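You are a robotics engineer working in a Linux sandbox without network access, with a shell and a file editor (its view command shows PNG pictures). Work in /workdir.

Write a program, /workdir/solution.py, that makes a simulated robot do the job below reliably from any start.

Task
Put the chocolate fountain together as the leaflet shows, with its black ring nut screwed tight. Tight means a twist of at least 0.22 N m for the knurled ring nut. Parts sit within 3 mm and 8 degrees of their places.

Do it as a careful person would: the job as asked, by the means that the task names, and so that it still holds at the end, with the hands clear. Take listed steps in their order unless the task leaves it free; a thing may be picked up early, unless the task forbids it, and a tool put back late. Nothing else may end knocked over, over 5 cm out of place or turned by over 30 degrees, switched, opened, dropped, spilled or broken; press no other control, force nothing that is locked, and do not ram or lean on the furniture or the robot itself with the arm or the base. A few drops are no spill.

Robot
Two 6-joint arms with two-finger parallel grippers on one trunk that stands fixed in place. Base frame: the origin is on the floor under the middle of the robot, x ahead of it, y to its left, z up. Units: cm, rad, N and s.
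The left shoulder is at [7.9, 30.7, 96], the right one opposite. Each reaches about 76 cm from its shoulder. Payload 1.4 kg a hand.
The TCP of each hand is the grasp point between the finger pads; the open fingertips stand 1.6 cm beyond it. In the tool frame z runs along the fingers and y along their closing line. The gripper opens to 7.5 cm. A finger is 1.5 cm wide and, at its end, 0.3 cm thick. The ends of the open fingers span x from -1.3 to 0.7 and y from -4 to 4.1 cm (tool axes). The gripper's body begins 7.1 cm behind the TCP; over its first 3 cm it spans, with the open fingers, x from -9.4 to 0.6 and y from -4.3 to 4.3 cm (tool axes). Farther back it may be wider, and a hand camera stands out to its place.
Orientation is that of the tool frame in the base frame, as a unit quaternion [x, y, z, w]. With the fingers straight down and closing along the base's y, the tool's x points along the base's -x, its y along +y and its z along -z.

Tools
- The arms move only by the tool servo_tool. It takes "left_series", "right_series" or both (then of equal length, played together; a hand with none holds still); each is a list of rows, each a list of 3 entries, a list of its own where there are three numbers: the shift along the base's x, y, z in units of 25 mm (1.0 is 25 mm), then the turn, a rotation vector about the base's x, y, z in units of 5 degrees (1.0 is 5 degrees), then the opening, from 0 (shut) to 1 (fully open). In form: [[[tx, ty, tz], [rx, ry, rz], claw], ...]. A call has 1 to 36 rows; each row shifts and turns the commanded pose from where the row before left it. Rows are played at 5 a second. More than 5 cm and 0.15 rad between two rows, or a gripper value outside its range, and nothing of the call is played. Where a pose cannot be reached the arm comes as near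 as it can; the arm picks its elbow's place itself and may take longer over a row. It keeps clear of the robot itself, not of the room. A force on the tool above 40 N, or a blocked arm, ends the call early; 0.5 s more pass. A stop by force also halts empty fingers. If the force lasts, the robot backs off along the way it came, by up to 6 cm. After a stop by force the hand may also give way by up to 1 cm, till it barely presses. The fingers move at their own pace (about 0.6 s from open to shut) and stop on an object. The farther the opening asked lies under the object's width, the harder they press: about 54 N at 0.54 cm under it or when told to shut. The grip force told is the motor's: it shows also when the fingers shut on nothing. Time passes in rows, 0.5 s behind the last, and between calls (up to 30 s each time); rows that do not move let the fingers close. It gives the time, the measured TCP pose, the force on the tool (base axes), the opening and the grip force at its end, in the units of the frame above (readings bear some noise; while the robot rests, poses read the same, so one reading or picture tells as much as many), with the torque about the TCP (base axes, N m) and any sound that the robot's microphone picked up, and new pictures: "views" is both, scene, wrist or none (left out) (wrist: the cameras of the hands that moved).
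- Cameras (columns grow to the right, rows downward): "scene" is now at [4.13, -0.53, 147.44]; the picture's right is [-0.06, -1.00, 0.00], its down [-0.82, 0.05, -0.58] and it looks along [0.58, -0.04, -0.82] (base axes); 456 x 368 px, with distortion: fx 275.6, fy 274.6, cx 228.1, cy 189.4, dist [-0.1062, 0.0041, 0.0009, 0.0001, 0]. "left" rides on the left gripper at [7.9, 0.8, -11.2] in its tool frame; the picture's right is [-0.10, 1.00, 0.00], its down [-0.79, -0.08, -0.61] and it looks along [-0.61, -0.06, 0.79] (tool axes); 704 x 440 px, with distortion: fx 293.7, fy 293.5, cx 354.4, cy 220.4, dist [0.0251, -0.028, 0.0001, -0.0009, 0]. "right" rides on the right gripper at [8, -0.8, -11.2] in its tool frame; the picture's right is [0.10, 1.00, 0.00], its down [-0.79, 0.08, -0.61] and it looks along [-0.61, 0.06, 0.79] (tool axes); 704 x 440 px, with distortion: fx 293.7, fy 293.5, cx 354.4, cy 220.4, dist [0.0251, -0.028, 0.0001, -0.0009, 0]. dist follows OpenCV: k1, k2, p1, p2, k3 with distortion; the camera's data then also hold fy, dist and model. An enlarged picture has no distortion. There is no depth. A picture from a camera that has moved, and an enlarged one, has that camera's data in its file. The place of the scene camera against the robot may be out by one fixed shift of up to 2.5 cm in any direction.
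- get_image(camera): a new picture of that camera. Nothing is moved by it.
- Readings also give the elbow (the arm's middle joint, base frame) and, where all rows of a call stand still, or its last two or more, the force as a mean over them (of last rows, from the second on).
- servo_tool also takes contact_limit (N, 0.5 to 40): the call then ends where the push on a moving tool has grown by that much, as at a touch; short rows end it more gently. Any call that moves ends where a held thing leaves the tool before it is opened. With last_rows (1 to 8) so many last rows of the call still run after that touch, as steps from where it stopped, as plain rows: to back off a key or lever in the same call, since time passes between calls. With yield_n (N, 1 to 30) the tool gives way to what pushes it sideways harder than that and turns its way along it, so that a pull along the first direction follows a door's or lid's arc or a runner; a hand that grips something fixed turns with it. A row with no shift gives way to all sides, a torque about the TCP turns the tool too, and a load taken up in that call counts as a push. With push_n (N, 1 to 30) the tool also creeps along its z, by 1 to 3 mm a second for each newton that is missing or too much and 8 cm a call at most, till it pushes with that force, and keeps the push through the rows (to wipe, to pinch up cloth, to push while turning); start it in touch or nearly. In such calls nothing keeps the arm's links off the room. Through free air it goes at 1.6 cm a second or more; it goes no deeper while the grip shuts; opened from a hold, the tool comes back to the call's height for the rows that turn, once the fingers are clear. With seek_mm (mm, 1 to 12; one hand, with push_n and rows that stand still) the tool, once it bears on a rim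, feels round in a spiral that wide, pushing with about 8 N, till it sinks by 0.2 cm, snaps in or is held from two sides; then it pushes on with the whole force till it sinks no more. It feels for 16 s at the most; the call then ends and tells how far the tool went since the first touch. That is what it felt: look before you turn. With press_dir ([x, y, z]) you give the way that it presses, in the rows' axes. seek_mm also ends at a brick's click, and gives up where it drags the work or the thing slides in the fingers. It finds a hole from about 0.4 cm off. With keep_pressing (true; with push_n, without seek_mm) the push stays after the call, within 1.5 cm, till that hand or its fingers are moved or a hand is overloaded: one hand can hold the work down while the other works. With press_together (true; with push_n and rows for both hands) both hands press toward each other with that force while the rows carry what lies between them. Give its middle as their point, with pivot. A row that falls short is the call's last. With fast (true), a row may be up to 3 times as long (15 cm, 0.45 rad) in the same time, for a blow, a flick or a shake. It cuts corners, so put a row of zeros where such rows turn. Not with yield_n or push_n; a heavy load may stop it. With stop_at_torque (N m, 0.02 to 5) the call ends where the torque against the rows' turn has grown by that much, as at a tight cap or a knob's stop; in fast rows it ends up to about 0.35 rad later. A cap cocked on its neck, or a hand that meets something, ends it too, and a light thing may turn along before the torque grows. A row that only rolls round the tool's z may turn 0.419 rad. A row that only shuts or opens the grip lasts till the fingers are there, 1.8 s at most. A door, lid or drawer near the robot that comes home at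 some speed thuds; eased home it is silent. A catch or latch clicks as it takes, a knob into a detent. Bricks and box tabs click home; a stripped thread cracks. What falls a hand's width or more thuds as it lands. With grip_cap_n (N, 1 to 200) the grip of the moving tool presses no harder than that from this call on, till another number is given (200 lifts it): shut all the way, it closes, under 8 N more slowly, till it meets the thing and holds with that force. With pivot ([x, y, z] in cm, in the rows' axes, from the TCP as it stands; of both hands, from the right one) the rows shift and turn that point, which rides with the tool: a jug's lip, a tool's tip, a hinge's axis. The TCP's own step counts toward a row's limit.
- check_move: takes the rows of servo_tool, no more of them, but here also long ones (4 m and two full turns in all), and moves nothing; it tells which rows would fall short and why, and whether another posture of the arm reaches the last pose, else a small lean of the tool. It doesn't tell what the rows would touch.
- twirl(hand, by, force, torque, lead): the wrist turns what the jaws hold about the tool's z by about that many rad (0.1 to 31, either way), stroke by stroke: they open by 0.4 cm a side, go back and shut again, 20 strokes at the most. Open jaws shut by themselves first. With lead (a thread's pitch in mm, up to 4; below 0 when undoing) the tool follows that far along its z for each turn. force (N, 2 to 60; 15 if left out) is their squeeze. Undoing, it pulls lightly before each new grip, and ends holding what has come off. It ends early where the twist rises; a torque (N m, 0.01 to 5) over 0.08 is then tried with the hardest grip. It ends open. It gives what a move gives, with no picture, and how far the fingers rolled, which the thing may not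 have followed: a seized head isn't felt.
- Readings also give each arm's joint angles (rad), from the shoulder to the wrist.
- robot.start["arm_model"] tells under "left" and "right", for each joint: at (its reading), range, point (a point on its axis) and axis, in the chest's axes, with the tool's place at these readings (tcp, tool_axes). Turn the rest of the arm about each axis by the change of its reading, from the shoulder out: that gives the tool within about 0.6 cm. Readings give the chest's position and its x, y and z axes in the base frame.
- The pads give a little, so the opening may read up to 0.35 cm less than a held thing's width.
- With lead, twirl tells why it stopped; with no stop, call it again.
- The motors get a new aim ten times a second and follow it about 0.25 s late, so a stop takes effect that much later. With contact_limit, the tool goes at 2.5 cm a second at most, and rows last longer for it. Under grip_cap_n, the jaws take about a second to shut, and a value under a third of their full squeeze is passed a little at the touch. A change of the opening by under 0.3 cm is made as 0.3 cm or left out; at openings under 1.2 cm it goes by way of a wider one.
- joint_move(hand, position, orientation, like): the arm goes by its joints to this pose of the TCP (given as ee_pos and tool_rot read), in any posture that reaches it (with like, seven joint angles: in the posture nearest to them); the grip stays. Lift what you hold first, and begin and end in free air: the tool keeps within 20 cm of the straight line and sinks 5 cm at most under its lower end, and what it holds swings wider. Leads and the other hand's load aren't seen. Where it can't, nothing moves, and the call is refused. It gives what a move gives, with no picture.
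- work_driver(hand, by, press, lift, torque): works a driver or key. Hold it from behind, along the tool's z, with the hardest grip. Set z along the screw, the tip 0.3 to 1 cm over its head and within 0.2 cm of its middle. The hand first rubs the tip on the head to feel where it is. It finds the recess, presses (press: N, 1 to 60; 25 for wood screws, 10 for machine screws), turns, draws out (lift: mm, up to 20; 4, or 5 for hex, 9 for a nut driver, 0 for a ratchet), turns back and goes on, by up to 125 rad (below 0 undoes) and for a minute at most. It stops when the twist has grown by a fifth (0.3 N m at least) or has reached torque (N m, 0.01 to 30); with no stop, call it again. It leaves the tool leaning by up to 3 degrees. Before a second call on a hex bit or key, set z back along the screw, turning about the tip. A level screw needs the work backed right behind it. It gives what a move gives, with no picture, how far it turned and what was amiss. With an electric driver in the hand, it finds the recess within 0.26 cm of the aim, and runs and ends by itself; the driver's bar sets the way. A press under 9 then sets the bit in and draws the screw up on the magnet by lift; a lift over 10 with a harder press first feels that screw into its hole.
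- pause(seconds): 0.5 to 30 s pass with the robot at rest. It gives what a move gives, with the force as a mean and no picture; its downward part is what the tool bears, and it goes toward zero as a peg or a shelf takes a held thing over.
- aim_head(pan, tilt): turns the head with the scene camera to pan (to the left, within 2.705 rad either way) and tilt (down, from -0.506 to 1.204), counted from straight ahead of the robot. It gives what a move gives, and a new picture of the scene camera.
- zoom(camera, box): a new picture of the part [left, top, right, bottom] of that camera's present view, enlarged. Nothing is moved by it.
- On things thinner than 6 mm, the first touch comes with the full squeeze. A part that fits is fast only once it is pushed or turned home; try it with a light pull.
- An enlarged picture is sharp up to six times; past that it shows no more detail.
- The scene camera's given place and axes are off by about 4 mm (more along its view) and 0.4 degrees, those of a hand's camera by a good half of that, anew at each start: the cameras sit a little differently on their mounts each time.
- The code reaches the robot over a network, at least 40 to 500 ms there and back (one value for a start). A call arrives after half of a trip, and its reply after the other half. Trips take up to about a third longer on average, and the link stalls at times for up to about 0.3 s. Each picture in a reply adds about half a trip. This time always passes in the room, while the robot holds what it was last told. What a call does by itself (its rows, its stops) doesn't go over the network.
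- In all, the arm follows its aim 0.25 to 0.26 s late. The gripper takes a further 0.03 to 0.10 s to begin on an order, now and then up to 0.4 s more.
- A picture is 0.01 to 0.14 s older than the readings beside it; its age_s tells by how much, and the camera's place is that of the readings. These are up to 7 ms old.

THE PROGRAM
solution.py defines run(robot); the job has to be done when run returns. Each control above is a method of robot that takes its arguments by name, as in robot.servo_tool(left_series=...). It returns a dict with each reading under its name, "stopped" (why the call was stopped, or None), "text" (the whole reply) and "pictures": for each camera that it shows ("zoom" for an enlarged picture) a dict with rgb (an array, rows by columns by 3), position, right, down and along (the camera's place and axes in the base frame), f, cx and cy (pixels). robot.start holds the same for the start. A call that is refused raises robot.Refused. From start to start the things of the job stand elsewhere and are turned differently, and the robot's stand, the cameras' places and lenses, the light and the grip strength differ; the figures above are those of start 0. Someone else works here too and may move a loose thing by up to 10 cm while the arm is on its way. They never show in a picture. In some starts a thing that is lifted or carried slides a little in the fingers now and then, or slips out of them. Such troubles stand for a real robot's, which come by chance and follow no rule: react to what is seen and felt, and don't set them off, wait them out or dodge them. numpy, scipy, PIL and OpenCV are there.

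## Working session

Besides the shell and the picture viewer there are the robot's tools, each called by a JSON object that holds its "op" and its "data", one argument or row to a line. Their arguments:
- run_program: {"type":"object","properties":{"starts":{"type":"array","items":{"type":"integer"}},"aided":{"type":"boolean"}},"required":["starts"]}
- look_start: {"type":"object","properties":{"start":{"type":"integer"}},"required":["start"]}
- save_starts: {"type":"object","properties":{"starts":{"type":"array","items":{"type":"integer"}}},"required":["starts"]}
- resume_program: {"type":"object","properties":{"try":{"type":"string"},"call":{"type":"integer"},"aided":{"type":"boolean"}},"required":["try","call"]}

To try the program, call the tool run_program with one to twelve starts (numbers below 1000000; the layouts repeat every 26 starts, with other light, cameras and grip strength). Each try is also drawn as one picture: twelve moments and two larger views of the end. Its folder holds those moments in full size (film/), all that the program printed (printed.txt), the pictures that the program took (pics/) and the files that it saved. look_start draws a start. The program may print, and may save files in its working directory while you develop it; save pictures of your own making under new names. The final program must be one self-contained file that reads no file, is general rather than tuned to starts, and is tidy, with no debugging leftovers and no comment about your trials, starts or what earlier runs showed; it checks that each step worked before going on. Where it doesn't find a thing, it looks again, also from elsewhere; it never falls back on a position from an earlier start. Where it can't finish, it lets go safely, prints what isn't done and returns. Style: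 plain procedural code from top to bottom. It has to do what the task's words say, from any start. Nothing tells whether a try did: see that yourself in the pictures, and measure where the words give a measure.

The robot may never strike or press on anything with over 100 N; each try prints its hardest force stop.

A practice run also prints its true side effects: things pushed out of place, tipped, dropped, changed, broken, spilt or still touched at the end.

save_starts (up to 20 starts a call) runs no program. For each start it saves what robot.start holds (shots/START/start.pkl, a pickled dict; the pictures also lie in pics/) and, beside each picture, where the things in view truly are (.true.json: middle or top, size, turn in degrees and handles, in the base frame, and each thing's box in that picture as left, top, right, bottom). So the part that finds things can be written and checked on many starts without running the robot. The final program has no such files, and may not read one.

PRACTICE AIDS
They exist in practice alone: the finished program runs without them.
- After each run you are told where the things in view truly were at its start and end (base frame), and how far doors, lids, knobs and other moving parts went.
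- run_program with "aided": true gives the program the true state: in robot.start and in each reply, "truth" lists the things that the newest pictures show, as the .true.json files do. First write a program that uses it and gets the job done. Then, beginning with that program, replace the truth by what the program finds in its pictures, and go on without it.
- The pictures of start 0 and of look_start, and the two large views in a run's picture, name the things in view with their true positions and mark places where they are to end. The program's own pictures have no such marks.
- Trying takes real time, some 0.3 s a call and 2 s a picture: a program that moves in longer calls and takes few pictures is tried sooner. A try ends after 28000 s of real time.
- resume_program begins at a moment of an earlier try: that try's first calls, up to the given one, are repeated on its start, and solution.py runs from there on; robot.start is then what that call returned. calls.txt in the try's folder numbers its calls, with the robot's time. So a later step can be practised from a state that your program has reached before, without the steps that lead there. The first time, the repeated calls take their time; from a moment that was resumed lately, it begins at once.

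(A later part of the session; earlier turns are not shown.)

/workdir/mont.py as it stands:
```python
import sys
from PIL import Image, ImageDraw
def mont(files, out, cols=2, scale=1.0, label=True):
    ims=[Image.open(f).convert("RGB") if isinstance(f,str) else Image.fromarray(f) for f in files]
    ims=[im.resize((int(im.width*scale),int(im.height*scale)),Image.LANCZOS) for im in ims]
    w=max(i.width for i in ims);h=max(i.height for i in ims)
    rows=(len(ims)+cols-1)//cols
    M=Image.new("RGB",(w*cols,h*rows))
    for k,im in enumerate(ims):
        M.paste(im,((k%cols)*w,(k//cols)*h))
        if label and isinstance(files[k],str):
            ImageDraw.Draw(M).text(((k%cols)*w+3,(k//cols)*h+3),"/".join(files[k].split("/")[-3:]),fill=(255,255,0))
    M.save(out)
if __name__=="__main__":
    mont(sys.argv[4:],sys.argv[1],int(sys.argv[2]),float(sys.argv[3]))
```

View /workdir/tmp/a.png

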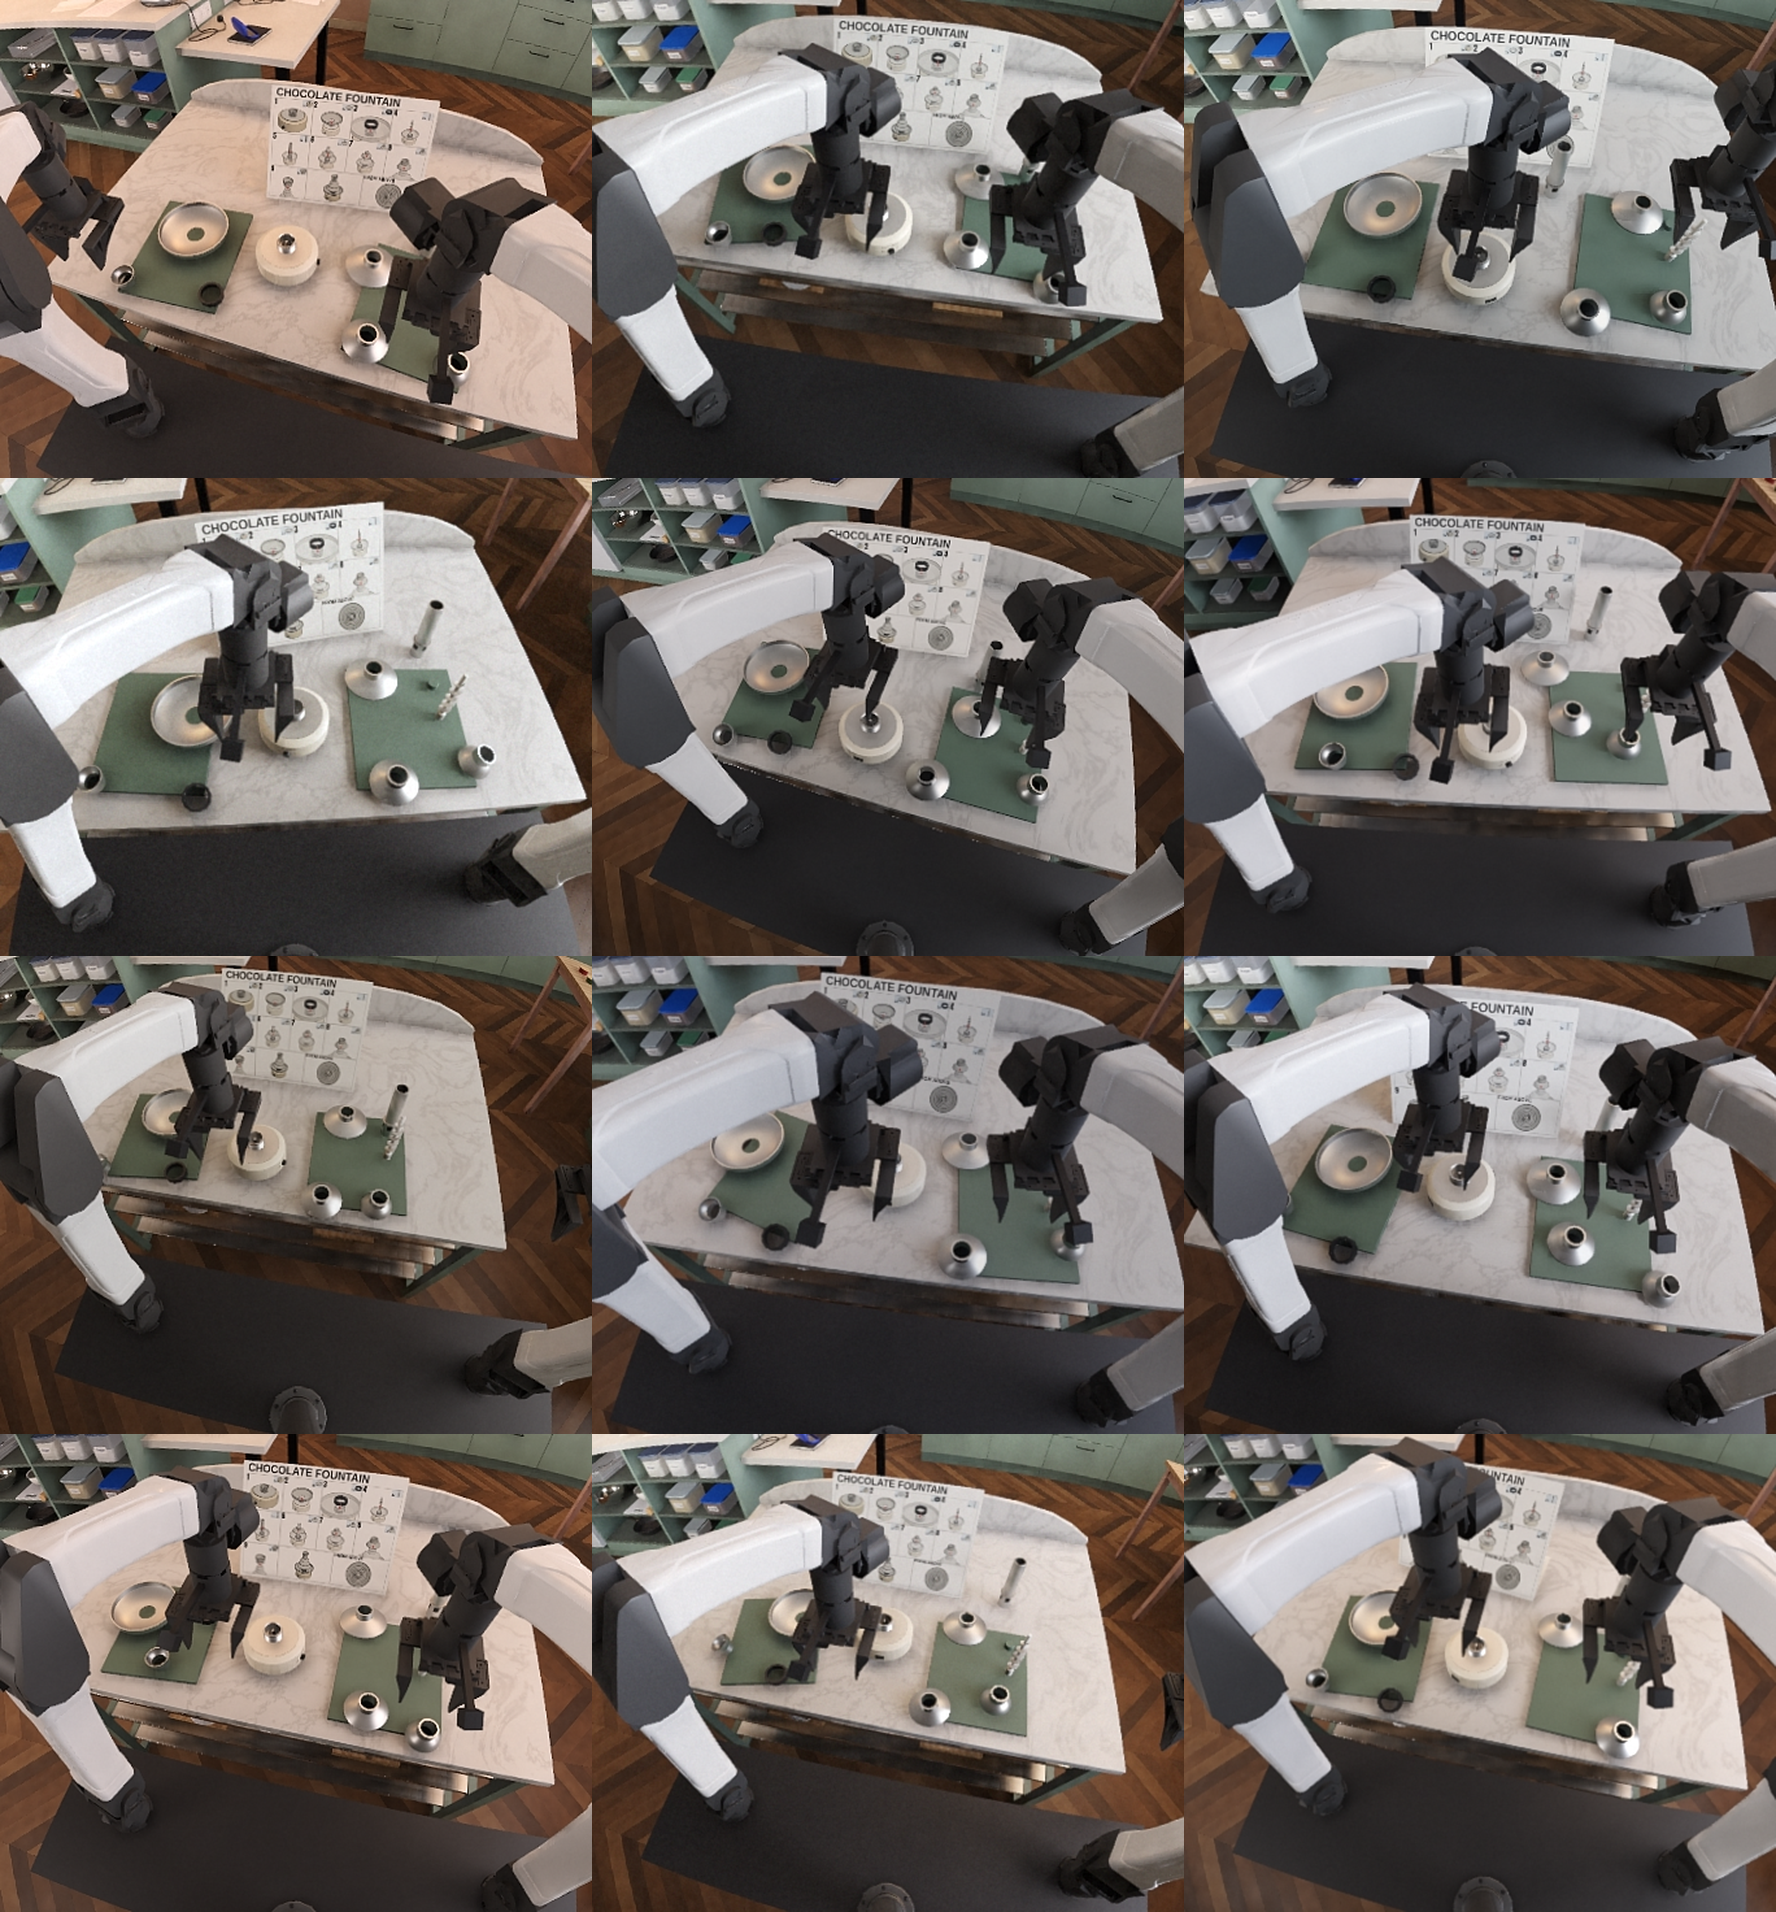

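```bash
cd /workdir && cat > kin.py <<'EOF'
import numpy as np
from scipy.spatial.transform import Rotation as Rot

def rotv(v):
    return Rot.from_rotvec(np.asarray(v, float)).as_matrix()
def logr(R):
    return Rot.from_matrix(R).as_rotvec()
def tool_R(psi, th, roll=0.0):
    R0 = np.array([[-1., 0, 0], [0, 1, 0], [0, 0, -1]])
    return rotv([0, 0, psi]) @ rotv([0, -th, 0]) @ R0 @ rotv([0, 0, roll])
def fk(model, q, chest=np.array([0, 0, 96.])):
    R = np.eye(3); t = np.zeros(3); pts = []; axes = []
    for i in range(7):
        a = np.array(model["axis"][i]); p = np.array(model["point"][i])
        pts.append(R @ p + t + chest); axes.append(R @ a)
        if np.linalg.norm(a) < .5: continue
        Ri = rotv(a / np.linalg.norm(a) * (q[i] - model["at"][i]))
        t = t + R @ (p - Ri @ p); R = R @ Ri
    return R @ np.array(model["tcp"]) + t + chest, R @ np.array(model["tool_axes"]).T, np.array(pts), np.array(axes)
L1, L2, L3, L4, OFF = 26.4, 25.22, 7.4, 16.64, 4.39
def ik(hand, p, R):
    s = 1 if hand == "left" else -1
    w6 = p - L4 * R[:, 2] - OFF * R[:, 0] - np.array([6., 30 * s, 96.])
    a = np.arctan2(w6[1], w6[0])
    e = np.array([np.cos(a), np.sin(a), 0]); n = np.array([-e[1], e[0], 0])
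    z = R[:, 2]
    pitch = np.arctan2(z @ e, z[2]) % (2 * np.pi)
    yaw = np.arcsin(np.clip(z @ n, -1, 1))
    r = np.hypot(w6[0], w6[1]) - 2.0 - L3 * np.sin(pitch); h = w6[2] - L3 * np.cos(pitch)
    d = np.hypot(r, h)
    c = np.clip((d * d - L1 ** 2 - L2 ** 2) / (2 * L1 * L2), -1, 1)
    el = np.arccos(c)
    q2 = np.arctan2(r, h) - np.arctan2(L2 * np.sin(el), L1 + L2 * np.cos(el))
    q4 = el + 0.2404
    q5 = pitch - q2 - q4
    x0 = np.cos(pitch) * e - np.sin(pitch) * np.array([0, 0, 1.])
    q7 = np.arctan2(R[:, 0] @ np.cross(z, x0), R[:, 0] @ x0)
    return np.array([-s * a, q2, 0, q4, q5, np.pi / 2 + s * yaw, -s * q7]), d
if __name__ == "__main__":
    import pickle
    for s in range(6):
        st = pickle.load(open(f"shots/{s}/start.pkl", "rb"))
        for h in ("left", "right"):
            p = np.array(st[h + "_ee_pos"]); R = Rot.from_quat(st[h + "_tool_rot"]).as_matrix()
            print(h, np.round(ik(h, p, R)[0], 3), st[h + "_joint angles"])
    rng = np.random.default_rng(0)
    for h in ("left", "right"):
        for k in range(3):
            q = np.array([0.3, .5, 0, 1.2, .6, 1.5, .2]) + rng.uniform(-.5, .5, 7); q[2] = 0
            p, R, _, _ = fk(st["arm_model"][h], q)
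            print(h, np.round(ik(h, p, R)[0] - q, 3))
EOF
python3 kin.py
cat > solution.py <<'EOF'
import sys, pickle, time, os
sys.path.insert(0, "/workdir")
import numpy as np
from kin import *
def run(robot):
    print(os.getcwd())
    log = []
    st = robot.start
    cmd = {h: [np.array(st[h + "_ee_pos"]), Rot.from_quat(st[h + "_tool_rot"]).as_matrix()] for h in ("left", "right")}
    def rep(tag, h, r):
        p = np.array(r[h + "_ee_pos"]); R = Rot.from_quat(r[h + "_tool_rot"]).as_matrix()
        print(tag, r["time_s"], "p", p, "err", np.round(p - cmd[h][0], 2), "rot", np.round(np.degrees(logr(R @ cmd[h][1].T)), 2), "F", r[h + "_contact_force"], "T", r[h + "_torque"], r["stopped"])
    def go(h, p, R, claw=1, n=None, views="none", tag="go", still=0):
        d = np.array(p) - cmd[h][0]; w = logr(R @ cmd[h][1].T)
        n = n or int(max(1, np.ceil(np.linalg.norm(d) / 3), np.ceil(np.linalg.norm(w) / .12)))
        rows = [[list(d / n / 2.5), list(np.degrees(w) / n / 5), claw]] * n + [[[0,0,0],[0,0,0],claw]]*still
        r = robot.servo_tool(**{h + "_series": rows}, views=views)
        cmd[h] = [np.array(p, float), R]
        rep(tag, h, r); log.append((tag, h, cmd[h], r))
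        return r
    t0 = time.time()
    r = go("right", [36, -10, 100], tool_R(.5, .5))
    print(r["text"])
    for i in range(2):
        rep("pause", "right", robot.pause(seconds=1))
    for ax in range(3):
        for sg in (1, -1):
            for i in range(6):
                d = np.zeros(3); d[ax] = .1 * sg
                go("right", cmd["right"][0] + d, cmd["right"][1], tag=f"step{ax}{sg}")
    print("real", time.time() - t0)
    r = go("right", [40, -5, 95], tool_R(.6, .2), views="both")
    print(r["text"])
    pickle.dump(log, open("log.pkl", "wb"))
EOF
```

```text
left [-0.343  0.105  0.     1.711  1.323  1.58  -0.341] [-0.342, 0.105, 0.0, 1.71, 1.323, 1.581, -0.34]
right [0.127 0.025 0.    1.786 1.33  1.567 0.127] [0.127, 0.024, 0.0, 1.787, 1.33, 1.567, 0.126]
left [-0.682  0.065  0.     1.749  1.317  1.58  -0.68 ] [-0.681, 0.066, 0.0, 1.749, 1.318, 1.581, -0.679]
right [0.728 0.207 0.    1.581 1.348 1.568 0.724] [0.726, 0.206, 0.0, 1.581, 1.347, 1.566, 0.723]
left [0.536 0.262 0.    1.512 1.365 1.57  0.532] [0.536, 0.262, 0.0, 1.513, 1.365, 1.569, 0.532]
right [0.498 0.197 0.    1.595 1.351 1.565 0.494] [0.499, 0.197, 0.0, 1.595, 1.351, 1.567, 0.494]
left [0.784 0.326 0.    1.425 1.386 1.575 0.78 ] [0.784, 0.326, 0.0, 1.426, 1.386, 1.574, 0.78]
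right [0.071 0.184 0.    1.605 1.346 1.567 0.071] [0.072, 0.185, 0.0, 1.604, 1.347, 1.567, 0.072]
left [0.801 0.361 0.    1.381 1.389 1.572 0.799] [0.801, 0.361, 0.0, 1.384, 1.388, 1.573, 0.798]
right [-0.882  0.047  0.     1.768  1.318  1.573 -0.878] [-0.881, 0.045, 0.0, 1.77, 1.316, 1.574, -0.878]
left [0.445 0.106 0.    1.696 1.336 1.568 0.445] [0.443, 0.106, 0.0, 1.696, 1.335, 1.567, 0.443]
right [0.58  0.344 0.    1.407 1.392 1.565 0.578] [0.579, 0.344, 0.0, 1.408, 1.391, 1.567, 0.578]
left [ 0.    -0.001  0.     0.001 -0.     0.     0.   ]
left [ 0.    -0.001  0.     0.001 -0.     0.     0.   ]
left [-0.    -0.001  0.     0.001 -0.     0.    -0.   ]
right [ 0.    -0.     0.     0.001 -0.     0.     0.   ]
right [ 0.    -0.001  0.     0.002 -0.001  0.     0.   ]
right [-0.    -0.     0.     0.001 -0.     0.     0.   ]
```

{"op": "run_program", "data": {
  "starts": [0],
  "aided": true
}}

```text
start 0: the program ran to its end; ended at 35 s after 40 calls; force stops 0; side effects: none; picture: runs/003_start0/film.png
truly, at the start (base frame, cm): fountain base middle [45.9, -1.3, 78.3], turned -111.0 degrees; fountain basin middle [59.4, 28.8, 76.7], turned -88.0 degrees; fountain auger middle [57.4, -37.9, 82.8], turned -86.0 degrees; fountain column middle [77.2, -35.1, 82.1], turned -124.0 degrees; large fountain tier middle [63.4, -21.5, 77.1], turned -3.0 degrees; medium fountain tier middle [44.2, -26.1, 77.1], turned 12.0 degrees; small fountain tier middle [40.4, -41.6, 76.8], turned 161.0 degrees; fountain crown middle [44.8, 37.3, 76.6], turned 21.0 degrees; knurled ring nut middle [40.1, 20.8, 75.8], turned 113.0 degrees; green peg board middle [55.4, -30.5, 75.3], turned -86.0 degrees; green draining board middle [54.6, 28.7, 74.5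], turned -88.0 degrees
truly, at the end (base frame, cm): fountain base middle [45.9, -1.3, 78.3], turned -111.0 degrees; fountain basin middle [59.4, 28.8, 76.7], turned -88.0 degrees; fountain auger middle [57.4, -37.9, 82.8], turned -86.0 degrees; fountain column middle [77.2, -35.1, 82.1], turned -124.0 degrees; large fountain tier middle [63.4, -21.5, 77.1], turned -3.0 degrees; medium fountain tier middle [44.2, -26.1, 77.1], turned 12.0 degrees; fountain crown middle [44.8, 37.3, 76.6], turned 21.0 degrees; knurled ring nut middle [40.1, 20.8, 75.8], turned 113.0 degrees; green peg board middle [55.4, -30.5, 75.3], turned -86.0 degrees; green draining board middle [54.6, 28.7, 74.5], turned -88.0 degrees
rr [-0.03  0.06 -0.24] rot [ 0.    0.09 -0.19] F [0.4, -0.2, -0.5] T [-0.01, 0.0, -0.03] None
step21 26.0 p [35.93 -9.97 99.85] err [-0.07  0.03 -0.35] rot [-0.03  0.22 -0.21] F [-0.3, 0.9, -0.4] T [0.0, -0.01, -0.01] None
step21 26.8 p [ 35.99 -10.03  99.93] err [-0.01 -0.03 -0.37] rot [-0.03  0.22 -0.21] F [-0.4, 0.5, -1.4] T [0.01, -0.06, -0.01] None
step21 27.6 p [ 35.95 -10.02 100.12] err [-0.05 -0.02 -0.28] rot [-0.05  0.19 -0.08] F [0.7, 0.1, -0.3] T [-0.01, -0.03, 0.02] None
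step21 28.4 p [ 35.97 -10.   100.16] err [-0.03  0.   -0.34] rot [-0.05  0.19 -0.08] F [0.2, -0.3, -0.4] T [-0.01, -0.03, 0.01] None
step21 29.1 p [ 35.98 -10.02 100.25] err [-0.02 -0.02 -0.35] rot [-0.05  0.19 -0.08] F [0.3, -0.4, -0.8] T [0.0, 0.02, -0.01] None
step2-1 29.9 p [ 35.98 -10.02 100.25] err [-0.02 -0.02 -0.25] rot [-0.05  0.19 -0.08] F [0.3, 0.0, -1.8] T [-0.05, 0.02, 0.03] None
step2-1 30.7 p [ 36.02 -10.04 100.24] err [ 0.02 -0.04 -0.16] rot [ 0.    0.09 -0.19] F [-1.3, -0.2, -0.3] T [0.01, -0.01, -0.03] None
step2-1 31.5 p [ 35.99 -10.02 100.24] err [-0.01 -0.02 -0.06] rot [ 0.08  0.11 -0.06] F [1.2, 0.1, -0.2] T [-0.02, 0.02, 0.01] None
step2-1 32.3 p [ 35.99 -10.06 100.14] err [-0.01 -0.06 -0.06] rot [ 0.    0.09 -0.19] F [2.0, 2.2, 0.6] T [-0.01, 0.04, 0.01] None
step2-1 33.1 p [ 35.94  -9.95 100.09] err [-0.06  0.05 -0.01] rot [0.06 0.1  0.05] F [1.4, -0.1, 2.0] T [-0.07, -0.02, 0.03] None
step2-1 33.9 p [ 35.97  -9.99 100.01] err [-0.03  0.01  0.01] rot [ 0.08  0.11 -0.06] F [-0.3, -0.3, 1.2] T [-0.01, -0.01, 0.0] None
real 22.54378914833069
go 35.1 p [40.06 -5.06 94.72] err [ 0.06 -0.06 -0.28] rot [ 0.24 -0.47 -0.36] F [-3.2, -3.4, -1.5] T [0.0, -0.07, -0.06] None
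time_s: 35.1
left_ee_pos: [29.86, 40.25, 98.12]
left_tool_rot: [-0.001, 1.0, 0.006, -0.001]
left_contact_force: [-0.5, 0.3, 0.1]
left_torque: [0.02, 0.03, 0.0]
left_grip_width: 7.5
left_gripper_force: 0.1
left_joint angles: [-0.342, 0.105, 0.0, 1.71, 1.323, 1.581, -0.34]
left_elbow: [10.51, 31.59, 122.31]
right_ee_pos: [40.06, -5.06, 94.72]
right_tool_rot: [-0.291, 0.951, 0.03, 0.1]
right_contact_force: [-3.2, -3.4, -1.5]
right_torque: [0.0, -0.07, -0.06]
right_grip_width: 7.5
right_gripper_force: 0.0
right_joint angles: [0.632, 0.576, 0.0, 1.196, 1.164, 1.58, 0.035]
right_elbow: [19.19, -20.3, 118.11]
right joints allow a turn about the tool's z of: [2.094, -2.094]
chest position: [0.02, -0.0, 96.0]
chest axes: [[1.0, 0.0, 0.0], [0.0, 1.0, 0.0], [0.0, 0.0, 1.0]]
head pan, tilt: [-0.061, 0.956]
```

```bash
cd /workdir; d=$(ls -d runs/* | tail -1); ls $d; cat $d/printed.txt; head -5 $d/calls.txt
```

```text
calls.txt
film
film.png
log.pkl
pics
printed.txt
solution.py
/workdir/runs/003_start0
go 1.9 p [ 35.99 -10.1   99.85] err [-0.01 -0.1  -0.15] rot [ 0.35  0.32 -0.34] F [-2.4, -2.3, -2.1] T [0.05, -0.03, -0.01] None
time_s: 1.9
left_ee_pos: [29.86, 40.26, 98.12]
left_tool_rot: [-0.001, 1.0, 0.006, 0.0]
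left_contact_force: [-0.1, -0.3, -0.8]
left_torque: [0.02, -0.01, -0.01]
left_grip_width: 7.5
left_gripper_force: 0.1
left_joint angles: [-0.342, 0.105, 0.0, 1.71, 1.323, 1.581, -0.34]
left_elbow: [10.51, 31.59, 122.31]
right_ee_pos: [35.99, -10.1, 99.85]
right_tool_rot: [-0.236, 0.94, 0.064, 0.238]
right_contact_force: [-2.4, -2.3, -2.1]
right_torque: [0.05, -0.03, -0.01]
right_grip_width: 7.5
right_gripper_force: 0.1
right_joint angles: [0.593, 0.045, 0.0, 1.738, 0.864, 1.613, 0.091]
right_elbow: [8.62, -28.2, 122.41]
right joints allow a turn about the tool's z of: [1.92, -2.269]
chest position: [0.02, -0.0, 96.0]
chest axes: [[1.0, 0.0, 0.0], [0.0, 1.0, 0.0], [0.0, 0.0, 1.0]]
head pan, tilt: [-0.061, 0.956]
pause 3.5 p [ 36.06 -10.04  99.92] err [ 0.06 -0.04 -0.08] rot [ 0.37  0.21 -0.35] F [-0.3, -1.3, -0.6] T [-0.01, 0.03, 0.0] None
pause 5.1 p [ 36.06 -10.03  99.92] err [ 0.06 -0.03 -0.08] rot [ 0.37  0.21 -0.35] F [-1.2, -0.7, -1.1] T [-0.01, 0.01, 0.01] None
step01 5.8 p [ 36.06 -10.03  99.93] err [-0.04 -0.03 -0.07] rot [ 0.37  0.21 -0.35] F [-0.1, -0.6, 0.0] T [-0.01, 0.01, -0.01] None
step01 6.7 p [ 36.16 -10.08 100.03] err [-0.04 -0.08  0.03] rot [ 0.41 -0.04 -0.23] F [-1.3, -1.5, -1.0] T [0.01, -0.02, -0.05] None
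step01 7.5 p [ 36.15 -10.06 100.03] err [-0.15 -0.06  0.03] rot [ 0.41 -0.04 -0.23] F [-1.4, -0.7, -0.6] T [0.03, 0.01, -0.02] None
step01 8.2 p [ 36.18 -10.04  99.93] err [-0.22 -0.04 -0.07] rot [ 0.38  0.07 -0.22] F [-0.6, 0.3, -0.6] T [0.02, 0.04, 0.02] None
step01 9.1 p [ 36.32 -10.08  99.87] err [-0.18 -0.08 -0.13] rot [ 0.25  0.04 -0.14] F [-0.8, -0.8, -0.9] T [-0.02, 0.04, 0.01] None
step01 9.8 p [ 36.41 -10.06  99.81] err [-0.19 -0.06 -0.19] rot [ 0.22  0.14 -0.14] F [-1.0, -0.8, -0.8] T [0.02, -0.01, 0.01] None
step0-1 10.6 p [ 36.4  -10.05  99.82] err [-0.1  -0.05 -0.18] rot [ 0.11  0.12 -0.16] F [-0.3, 0.0, -0.4] T [0.01, 0.01, -0.01] None
step0-1 11.4 p [ 36.37 -10.02  99.82] err [-0.03 -0.02 -0.18] rot [ 0.22  0.03 -0.04] F [0.8, -0.1, -0.5] T [0.01, 0.0, -0.01] None
step0-1 12.2 p [36.32 -9.94 99.84] err [ 0.02  0.06 -0.16] rot [0.19 0.02 0.07] F [2.8, 0.1, 0.9] T [0.0, 0.05, -0.01] None
step0-1 13.0 p [36.28 -9.92 99.95] err [ 0.08  0.08 -0.05] rot [ 0.33  0.06 -0.01] F [1.3, 1.0, 0.5] T [-0.01, -0.01, 0.04] None
step0-1 13.8 p [36.3  -9.94 99.95] err [ 0.2   0.06 -0.05] rot [ 0.33  0.06 -0.01] F [0.6, -0.5, 0.2] T [-0.01, 0.0, -0.03] None
step0-1 14.6 p [ 36.21  -9.95 100.03] err [0.21 0.05 0.03] rot [ 0.39 -0.19  0.01] F [2.2, -0.1, 0.7] T [-0.01, 0.02, 0.03] None
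step11 15.4 p [ 36.14  -9.91 100.01] err [ 0.14 -0.01  0.01] rot [ 0.33  0.06 -0.01] F [0.7, -0.2, -1.0] T [0.04, -0.01, 0.0] None
step11 16.2 p [ 36.06  -9.77 100.02] err [0.06 0.03 0.02] rot [ 0.36 -0.08  0.01] F [1.7, 0.9, -0.1] T [0.03, -0.01, 0.01] None
step11 17.0 p [ 36.06  -9.77 100.02] err [ 0.06 -0.07  0.02] rot [ 0.36 -0.08  0.01] F [0.7, 0.4, 0.4] T [-0.02, -0.02, -0.01] None
step11 17.8 p [ 36.01  -9.69 100.04] err [ 0.01 -0.09  0.04] rot [ 0.36 -0.08  0.01] F [0.9, 0.1, -1.5] T [0.02, 0.01, 0.04] None
step11 18.6 p [ 36.02  -9.69 100.02] err [ 0.02 -0.19  0.02] rot [ 0.33 -0.09  0.12] F [-0.4, -0.5, -0.4] T [0.0, -0.01, 0.05] None
step11 19.4 p [ 35.96  -9.6  100.  ] err [-0.04 -0.2   0.  ] rot [0.31 0.02 0.13] F [-0.6, -0.4, -0.6] T [0.01, 0.01, -0.01] None
step1-1 20.2 p [ 36.    -9.65 100.01] err [ 0.   -0.15  0.01] rot [ 0.36 -0.08  0.01] F [1.9, 0.3, 1.1] T [-0.01, 0.04, 0.02] None
step1-1 21.0 p [36.01 -9.66 99.99] err [ 0.01 -0.06 -0.01] rot [ 0.35 -0.05 -0.01] F [0.2, 0.0, 0.5] T [0.04, 0.01, -0.03] None
step1-1 21.8 p [36.   -9.71 99.96] err [ 0.   -0.01 -0.04] rot [ 0.25  0.04 -0.14] F [0.7, -0.5, 0.5] T [0.01, 0.04, -0.02] None
step1-1 22.6 p [36.03 -9.73 99.95] err [ 0.03  0.07 -0.05] rot [ 0.25  0.04 -0.14] F [0.9, 0.2, -0.3] T [-0.02, 0.03, -0.03] None
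step1-1 23.4 p [36.02 -9.81 99.95] err [ 0.02  0.09 -0.05] rot [ 0.22  0.03 -0.04] F [0.6, 1.1, 0.1] T [-0.02, 0.0, 0.0] None
step1-1 24.1 p [35.98 -9.94 99.85] err [-0.02  0.06 -0.15] rot [ 0.    0.09 -0.19] F [2.6, 2.4, 2.1] T [-0.01, 0.02, -0.01] None
step21 24.9 p [35.97 -9.94 99.86] err [-0.03  0.06 -0.24] rot [ 0.    0.09 -0.19] F [0.4, -0.2, -0.5] T [-0.01, 0.0, -0.03] None
step21 26.0 p [35.93 -9.97 99.85] err [-0.07  0.03 -0.35] rot [-0.03  0.22 -0.21] F [-0.3, 0.9, -0.4] T [0.0, -0.01, -0.01] None
step21 26.8 p [ 35.99 -10.03  99.93] err [-0.01 -0.03 -0.37] rot [-0.03  0.22 -0.21] F [-0.4, 0.5, -1.4] T [0.01, -0.06, -0.01] None
step21 27.6 p [ 35.95 -10.02 100.12] err [-0.05 -0.02 -0.28] rot [-0.05  0.19 -0.08] F [0.7, 0.1, -0.3] T [-0.01, -0.03, 0.02] None
step21 28.4 p [ 35.97 -10.   100.16] err [-0.03  0.   -0.34] rot [-0.05  0.19 -0.08] F [0.2, -0.3, -0.4] T [-0.01, -0.03, 0.01] None
step21 29.1 p [ 35.98 -10.02 100.25] err [-0.02 -0.02 -0.35] rot [-0.05  0.19 -0.08] F [0.3, -0.4, -0.8] T [0.0, 0.02, -0.01] None
step2-1 29.9 p [ 35.98 -10.02 100.25] err [-0.02 -0.02 -0.25] rot [-0.05  0.19 -0.08] F [0.3, 0.0, -1.8] T [-0.05, 0.02, 0.03] None
step2-1 30.7 p [ 36.02 -10.04 100.24] err [ 0.02 -0.04 -0.16] rot [ 0.    0.09 -0.19] F [-1.3, -0.2, -0.3] T [0.01, -0.01, -0.03] None
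step2-1 31.5 p [ 35.99 -10.02 100.24] err [-0.01 -0.02 -0.06] rot [ 0.08  0.11 -0.06] F [1.2, 0.1, -0.2] T [-0.02, 0.02, 0.01] None
step2-1 32.3 p [ 35.99 -10.06 100.14] err [-0.01 -0.06 -0.06] rot [ 0.    0.09 -0.19] F [2.0, 2.2, 0.6] T [-0.01, 0.04, 0.01] None
step2-1 33.1 p [ 35.94  -9.95 100.09] err [-0.06  0.05 -0.01] rot [0.06 0.1  0.05] F [1.4, -0.1, 2.0] T [-0.07, -0.02, 0.03] None
step2-1 33.9 p [ 35.97  -9.99 100.01] err [-0.03  0.01  0.01] rot [ 0.08  0.11 -0.06] F [-0.3, -0.3, 1.2] T [-0.01, -0.01, 0.0] None
real 22.54378914833069
go 35.1 p [40.06 -5.06 94.72] err [ 0.06 -0.06 -0.28] rot [ 0.24 -0.47 -0.36] F [-3.2, -3.4, -1.5] T [0.0, -0.07, -0.06] None
time_s: 35.1
left_ee_pos: [29.86, 40.25, 98.12]
left_tool_rot: [-0.001, 1.0, 0.006, -0.001]
left_contact_force: [-0.5, 0.3, 0.1]
left_torque: [0.02, 0.03, 0.0]
left_grip_width: 7.5
left_gripper_force: 0.1
left_joint angles: [-0.342, 0.105, 0.0, 1.71, 1.323, 1.581, -0.34]
left_elbow: [10.51, 31.59, 122.31]
right_ee_pos: [40.06, -5.06, 94.72]
right_tool_rot: [-0.291, 0.951, 0.03, 0.1]
right_contact_force: [-3.2, -3.4, -1.5]
right_torque: [0.0, -0.07, -0.06]
right_grip_width: 7.5
right_gripper_force: 0.0
right_joint angles: [0.632, 0.576, 0.0, 1.196, 1.164, 1.58, 0.035]
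right_elbow: [19.19, -20.3, 118.11]
right joints allow a turn about the tool's z of: [2.094, -2.094]
chest position: [0.02, -0.0, 96.0]
chest axes: [[1.0, 0.0, 0.0], [0.0, 1.0, 0.0], [0.0, 0.0, 1.0]]
head pan, tilt: [-0.061, 0.956]
1 1.9 s servo_tool
2 3.5 s pause
3 5.1 s pause
4 5.8 s servo_tool
5 6.7 s servo_tool
```

```bash
cd /workdir && cat > dev.py <<'EOF'
import sys, pickle, time, os
import numpy as np, cv2
from kin import *
class Dev:
    def __init__(s, robot):
        s.robot = robot; st = robot.start; s.last = st; s.log = [("start", st)]
        s.cmd = {h: [np.array(st[h + "_ee_pos"]), Rot.from_quat(st[h + "_tool_rot"]).as_matrix(), st[h+"_grip_width"]/7.5] for h in ("left", "right")}
    def pose(s, h):
        return np.array(s.last[h + "_ee_pos"]), Rot.from_quat(s.last[h + "_tool_rot"]).as_matrix()
    def rep(s, tag, h):
        r = s.last; p, R = s.pose(h)
        print(tag, h[0], r["time_s"], "p", p, "err", np.round(p - s.cmd[h][0], 2), "rot", np.round(np.degrees(logr(R @ s.cmd[h][1].T)), 1), "F", r[h + "_contact_force"], "w", r[h+"_grip_width"], r["stopped"] or "")
    def go(s, h, p=None, R=None, claw=None, n=None, views="none", tag="go", still=0, quiet=False, **kw):
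        p = s.cmd[h][0] if p is None else np.array(p, float); R = s.cmd[h][1] if R is None else R
        claw = min(1, s.cmd[h][2]) if claw is None else claw
        d = p - s.cmd[h][0]; w = logr(R @ s.cmd[h][1].T)
        n = n or int(max(1, np.ceil(np.linalg.norm(d) / 3), np.ceil(np.linalg.norm(w) / .12)))
        rows = [[list(d / n / 2.5), list(np.degrees(w) / n / 5), claw]] * n + [[[0,0,0],[0,0,0],claw]]*still
        s.last = s.robot.servo_tool(**{h + "_series": rows}, views=views, **kw)
        s.cmd[h] = [p, R, claw]
        if not quiet: s.rep(tag, h)
        s.log.append((tag, s.last))
        return s.last
    def img(s, cam, tag="img"):
        r = s.robot.get_image(camera=cam); s.log.append((tag, dict(s.last, **r))); return r["pictures"][cam]
    def zoom(s, cam, box, tag="zoom"):
        r = s.robot.zoom(camera=cam, box=[int(round(b)) for b in box]); s.log.append((tag, dict(s.last, **r))); return r["pictures"]["zoom"]
    def save(s):
        pickle.dump(s.log, open("log.pkl", "wb"))
def proj(c, P):
    d = np.atleast_2d(P) - c["position"]
    x = d @ c["right"] / (d @ c["along"]); y = d @ c["down"] / (d @ c["along"])
    if "dist" in c:
        k1, k2, p1, p2, k3 = c["dist"]; r2 = x * x + y * y; g = 1 + k1 * r2 + k2 * r2 * r2
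        x, y = x * g + 2 * p1 * x * y + p2 * (r2 + 2 * x * x), y * g + p1 * (r2 + 2 * y * y) + 2 * p2 * x * y
    return np.c_[c["f"] * x + c["cx"], c.get("fy", c["f"]) * y + c["cy"]]
CAM = {"left": np.array([7.9, .8, -11.2]), "right": np.array([8, -.8, -11.2])}
EOF
cat > solution.py <<'EOF'
import sys
sys.path.insert(0, "/workdir")
from dev import *
def run(robot):
    D = Dev(robot)
    T = {t["name"]: np.array(t["centre"]) for t in robot.start["truth"]}
    D.go("left", [10, 55, 102], tool_R(1.3, .2))
    D.go("right", [10, -55, 102], tool_R(-1.3, .2))
    c = D.img("scene", "scene")
    for n, p in T.items():
        if "board" in n: continue
        u, v = proj(c, p)[0]
        h = 32 if "basin" in n or "base" in n else 28
        D.zoom("scene", [u - h * 1.22, v - h, u + h * 1.22, v + h], n)
    def view(h, target, psi, th, dist, tag, z=3):
        R = tool_R(psi, th)
        look = R @ np.array([-.35, 0, .937])
        p = np.array(target) - dist * look - R @ CAM[h]
        q, d = ik(h, p, R)
        print(tag, np.round(p, 1), np.round(q, 2), round(d, 1))
        D.go(h, [D.cmd[h][0][0], D.cmd[h][0][1], 100], quiet=True)
        D.go(h, [p[0], p[1], max(p[2], 100)], R, quiet=True)
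        D.go(h, p, R, still=3)
        c = D.img(h, tag)
        u, v = proj(c, target)[0]
        D.zoom(h, [max(0, u - 352 / z), max(0, v - 220 / z), u + 352 / z, v + 220 / z], tag + " zoom")
    b = T["fountain base"] + [0, 0, 3]
    view("right", b, .6, 0.1, 22, "base top", 3)
    view("right", b, .6, 0.8, 24, "base side", 2)
    view("right", T["medium fountain tier"] + [0,0,1], .1, 0.8, 22, "medium side", 2)
    view("right", T["medium fountain tier"] + [0,0,1], .1, 0.0, 22, "medium top", 2.5)
    view("right", T["fountain auger"], -.2, 1.0, 30, "auger side", 2)
    D.go("right", [25, -35, 100], tool_R(-.2, .5))
    D.go("right", [10, -55, 102], tool_R(-1.3, .2))
    view("left", T["knurled ring nut"], -.2, 0.0, 20, "nut top", 3)
    view("left", T["fountain crown"], .2, 0.0, 20, "crown top", 3)
    view("left", T["fountain crown"], .2, 0.8, 22, "crown side", 3)
    view("left", T["fountain basin"], 0, 0.5, 28, "basin", 1.5)
    view("left", b, -.6, 0.8, 24, "base side left", 2)
    D.save()
EOF
```

```text
(no output)
```

{"op": "run_program", "data": {
  "starts": [0],
  "aided": true
}}

```text
start 0: the program ran to its end; ended at 75 s after 64 calls; force stops 0; side effects: none; picture: runs/004_start0/film.png
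truly, at the start (base frame, cm): fountain base middle [45.9, -1.3, 78.3], turned -111.0 degrees; fountain basin middle [59.4, 28.8, 76.7], turned -88.0 degrees; fountain auger middle [57.4, -37.9, 82.8], turned -86.0 degrees; fountain column middle [77.2, -35.1, 82.1], turned -124.0 degrees; large fountain tier middle [63.4, -21.5, 77.1], turned -3.0 degrees; medium fountain tier middle [44.2, -26.1, 77.1], turned 12.0 degrees; small fountain tier middle [40.4, -41.6, 76.8], turned 161.0 degrees; fountain crown middle [44.8, 37.3, 76.6], turned 21.0 degrees; knurled ring nut middle [40.1, 20.8, 75.8], turned 113.0 degrees; green peg board middle [55.4, -30.5, 75.3], turned -86.0 degrees; green draining board middle [54.6, 28.7, 74.5], turned -88.0 degrees
truly, at the end (base frame, cm): fountain base middle [45.9, -1.3, 78.3], turned -111.0 degrees; fountain basin middle [59.4, 28.8, 76.7], turned -88.0 degrees; fountain auger middle [57.4, -37.9, 82.8], turned -86.0 degrees; fountain column middle [77.2, -35.1, 82.1], turned -124.0 degrees; large fountain tier middle [63.4, -21.5, 77.1], turned -3.0 degrees; medium fountain tier middle [44.2, -26.1, 77.1], turned 12.0 degrees; small fountain tier middle [40.4, -41.6, 76.8], turned 161.0 degrees; green peg board middle [55.4, -30.5, 75.3], turned -86.0 degrees; green draining board middle [54.6, 28.7, 74.5], turned -88.0 degrees
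go l 3.0 p [ 10.1  54.8 101.9] err [ 0.1 -0.2 -0.1] rot [-0.2  0.3 -0.6] F [-1.3, -2.5, -2.0] w 7.5 
go r 6.0 p [  9.88 -54.8  102.06] err [-0.12  0.2   0.06] rot [-0.1  0.2  0.3] F [0.8, -1.1, 0.2] w 7.5 
base top [44.9 -1.  90.7] [0.64 1.2  0.   0.24 1.6  1.57 0.04] 52.1
go r 14.8 p [40.55 -7.99 90.32] err [-4.37 -6.99 -0.38] rot [ -0.7  -1.  -13.4] F [0.7, 0.5, -0.1] w 7.5 
base side [38.5 -5.4 88.9] [ 0.66  0.12  0.    2.25 -0.03  1.61  0.04] 27.8
go r 20.3 p [ 34.28 -12.19  89.02] err [-4.26 -6.82  0.14] rot [  7.2   3.7 -11. ] F [-0.4, 0.3, 0.9] w 7.5 
medium side [ 37.6 -26.   84.9] [ 0.14 -0.09  0.    2.67 -0.24  1.6   0.03] 18.0
go r 26.4 p [ 33.24 -32.77  85.03] err [-4.37 -6.81  0.16] rot [  8.   -0.1 -10.3] F [-0.6, -0.2, 2.3] w 7.5 
medium top [ 44.4 -25.3  87.5] [0.12 0.67 0.   1.35 1.13 1.57 0.02] 43.9
go r 32.7 p [ 40.17 -32.03  87.52] err [-4.25 -6.76  0.01] rot [ -1.8  -1.1 -13.1] F [-0.2, 0.1, 1.0] w 7.5 
auger side [ 42.3 -34.   89.8] [-0.07 -0.11  0.    2.6  -0.34  1.68  0.07] 19.8
go r 38.9 p [ 37.93 -40.87  89.88] err [-4.36 -6.85  0.05] rot [ 9.  -2.8 -8.7] F [-0.6, 0.6, 1.1] w 7.5 
go r 41.2 p [ 20.67 -41.67  99.44] err [-4.33 -6.67 -0.56] rot [  4.3  -1.4 -12.7] F [0.8, -0.2, -0.4] w 7.5 
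go r 43.8 p [  6.09 -62.04 101.69] err [-3.91 -7.04 -0.31] rot [ -0.7  -0.9 -12.6] F [-0.6, 2.3, -2.4] w 7.5 
nut top [40.8 19.8 83.3] [0.27 0.63 0.   1.59 0.92 1.57 0.07] 40.3
go l 50.8 p [40.23 20.55 83.4 ] err [-0.59  0.71  0.06] rot [ 0.  -0.7  1.6] F [-0.6, 0.0, 0.9] w 7.5 
crown top [45.8 36.7 84.1] [-0.17  0.77  0.    1.3   1.06  1.57  0.03] 44.5
go l 56.6 p [42.5  28.12 84.19] err [-3.34 -8.57  0.05] rot [  0.5  -1.1 -11.2] F [0.4, 0.0, 1.0] w 7.5 
crown side [38.5 35.2 83.3] [-0.14  0.01  0.    2.66 -0.33  1.61  0.04] 18.2
go l 63.1 p [34.97 26.35 82.97] err [-3.51 -8.85 -0.33] rot [ 7.9  0.6 -7.7] F [-0.8, -0.4, 1.5] w 7.5 
basin [50.5 28.  89. ] [0.05 0.43 0.   1.7  0.51 1.59 0.04] 38.5
go l 68.8 p [47.16 19.15 89.17] err [-3.36 -8.85  0.19] rot [ 5.3 -1.2 -9.8] F [0.7, 0.8, 1.1] w 7.5 
base side left [38.5  2.8 88.8] [ 0.72  0.18  0.    2.18 -0.02  1.66  0.09] 29.2
go l 75.0 p [35.13 -6.22 88.62] err [-3.35 -9.03 -0.19] rot [ 5.8 -5.1 -7.4] F [-0.7, -0.3, 0.5] w 7.5
```

```bash
cd /workdir && cat > t2.py <<'EOF'
import pickle, numpy as np
from mont import mont
L=pickle.load(open("runs/004_start0/log.pkl","rb"))
for i,(tag,r) in enumerate(L):
    extra=[l for l in r["text"].split("\n") if not l.startswith(("left_","right_","chest","head","time_s")) and "joints allow" not in l and "times; it" not in l]
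    if extra and tag=="go": print(i,tag,extra, r["stopped"])
print([(i,t) for i,(t,r) in enumerate(L) if t!="go"])
mont([r["pictures"]["zoom"]["rgb"] for t,r in L[4:13]],"tmp/a.png",3,1.3)
EOF
python3 t2.py
```

```text
14 go ['right hand out of reach, approached as far as the arm can: row 20 (row 20: joint 4 at its end (1 is at the shoulder); short by 2.1 cm and 0.052 rad)'] None
41 go ['left hand out of reach, approached as far as the arm can: row 16 (row 16: joint 4 at its end (1 is at the shoulder); short by 0.9 cm and 0.035 rad)'] None
46 go ['left hand out of reach, approached as far as the arm can: row 3 (row 3: joint 4 at its end (1 is at the shoulder); short by 1.1 cm and 0.017 rad)'] None
[(0, 'start'), (3, 'scene'), (4, 'fountain base'), (5, 'fountain basin'), (6, 'fountain auger'), (7, 'fountain column'), (8, 'large fountain tier'), (9, 'medium fountain tier'), (10, 'small fountain tier'), (11, 'fountain crown'), (12, 'knurled ring nut'), (16, 'base top'), (17, 'base top zoom'), (21, 'base side'), (22, 'base side zoom'), (26, 'medium side'), (27, 'medium side zoom'), (31, 'medium top'), (32, 'medium top zoom'), (36, 'auger side'), (37, 'auger side zoom'), (43, 'nut top'), (44, 'nut top zoom'), (48, 'crown top'), (49, 'crown top zoom'), (53, 'crown side'), (54, 'crown side zoom'), (58, 'basin'), (59, 'basin zoom'), (63, 'base side left'), (64, 'base side left zoom')]
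```

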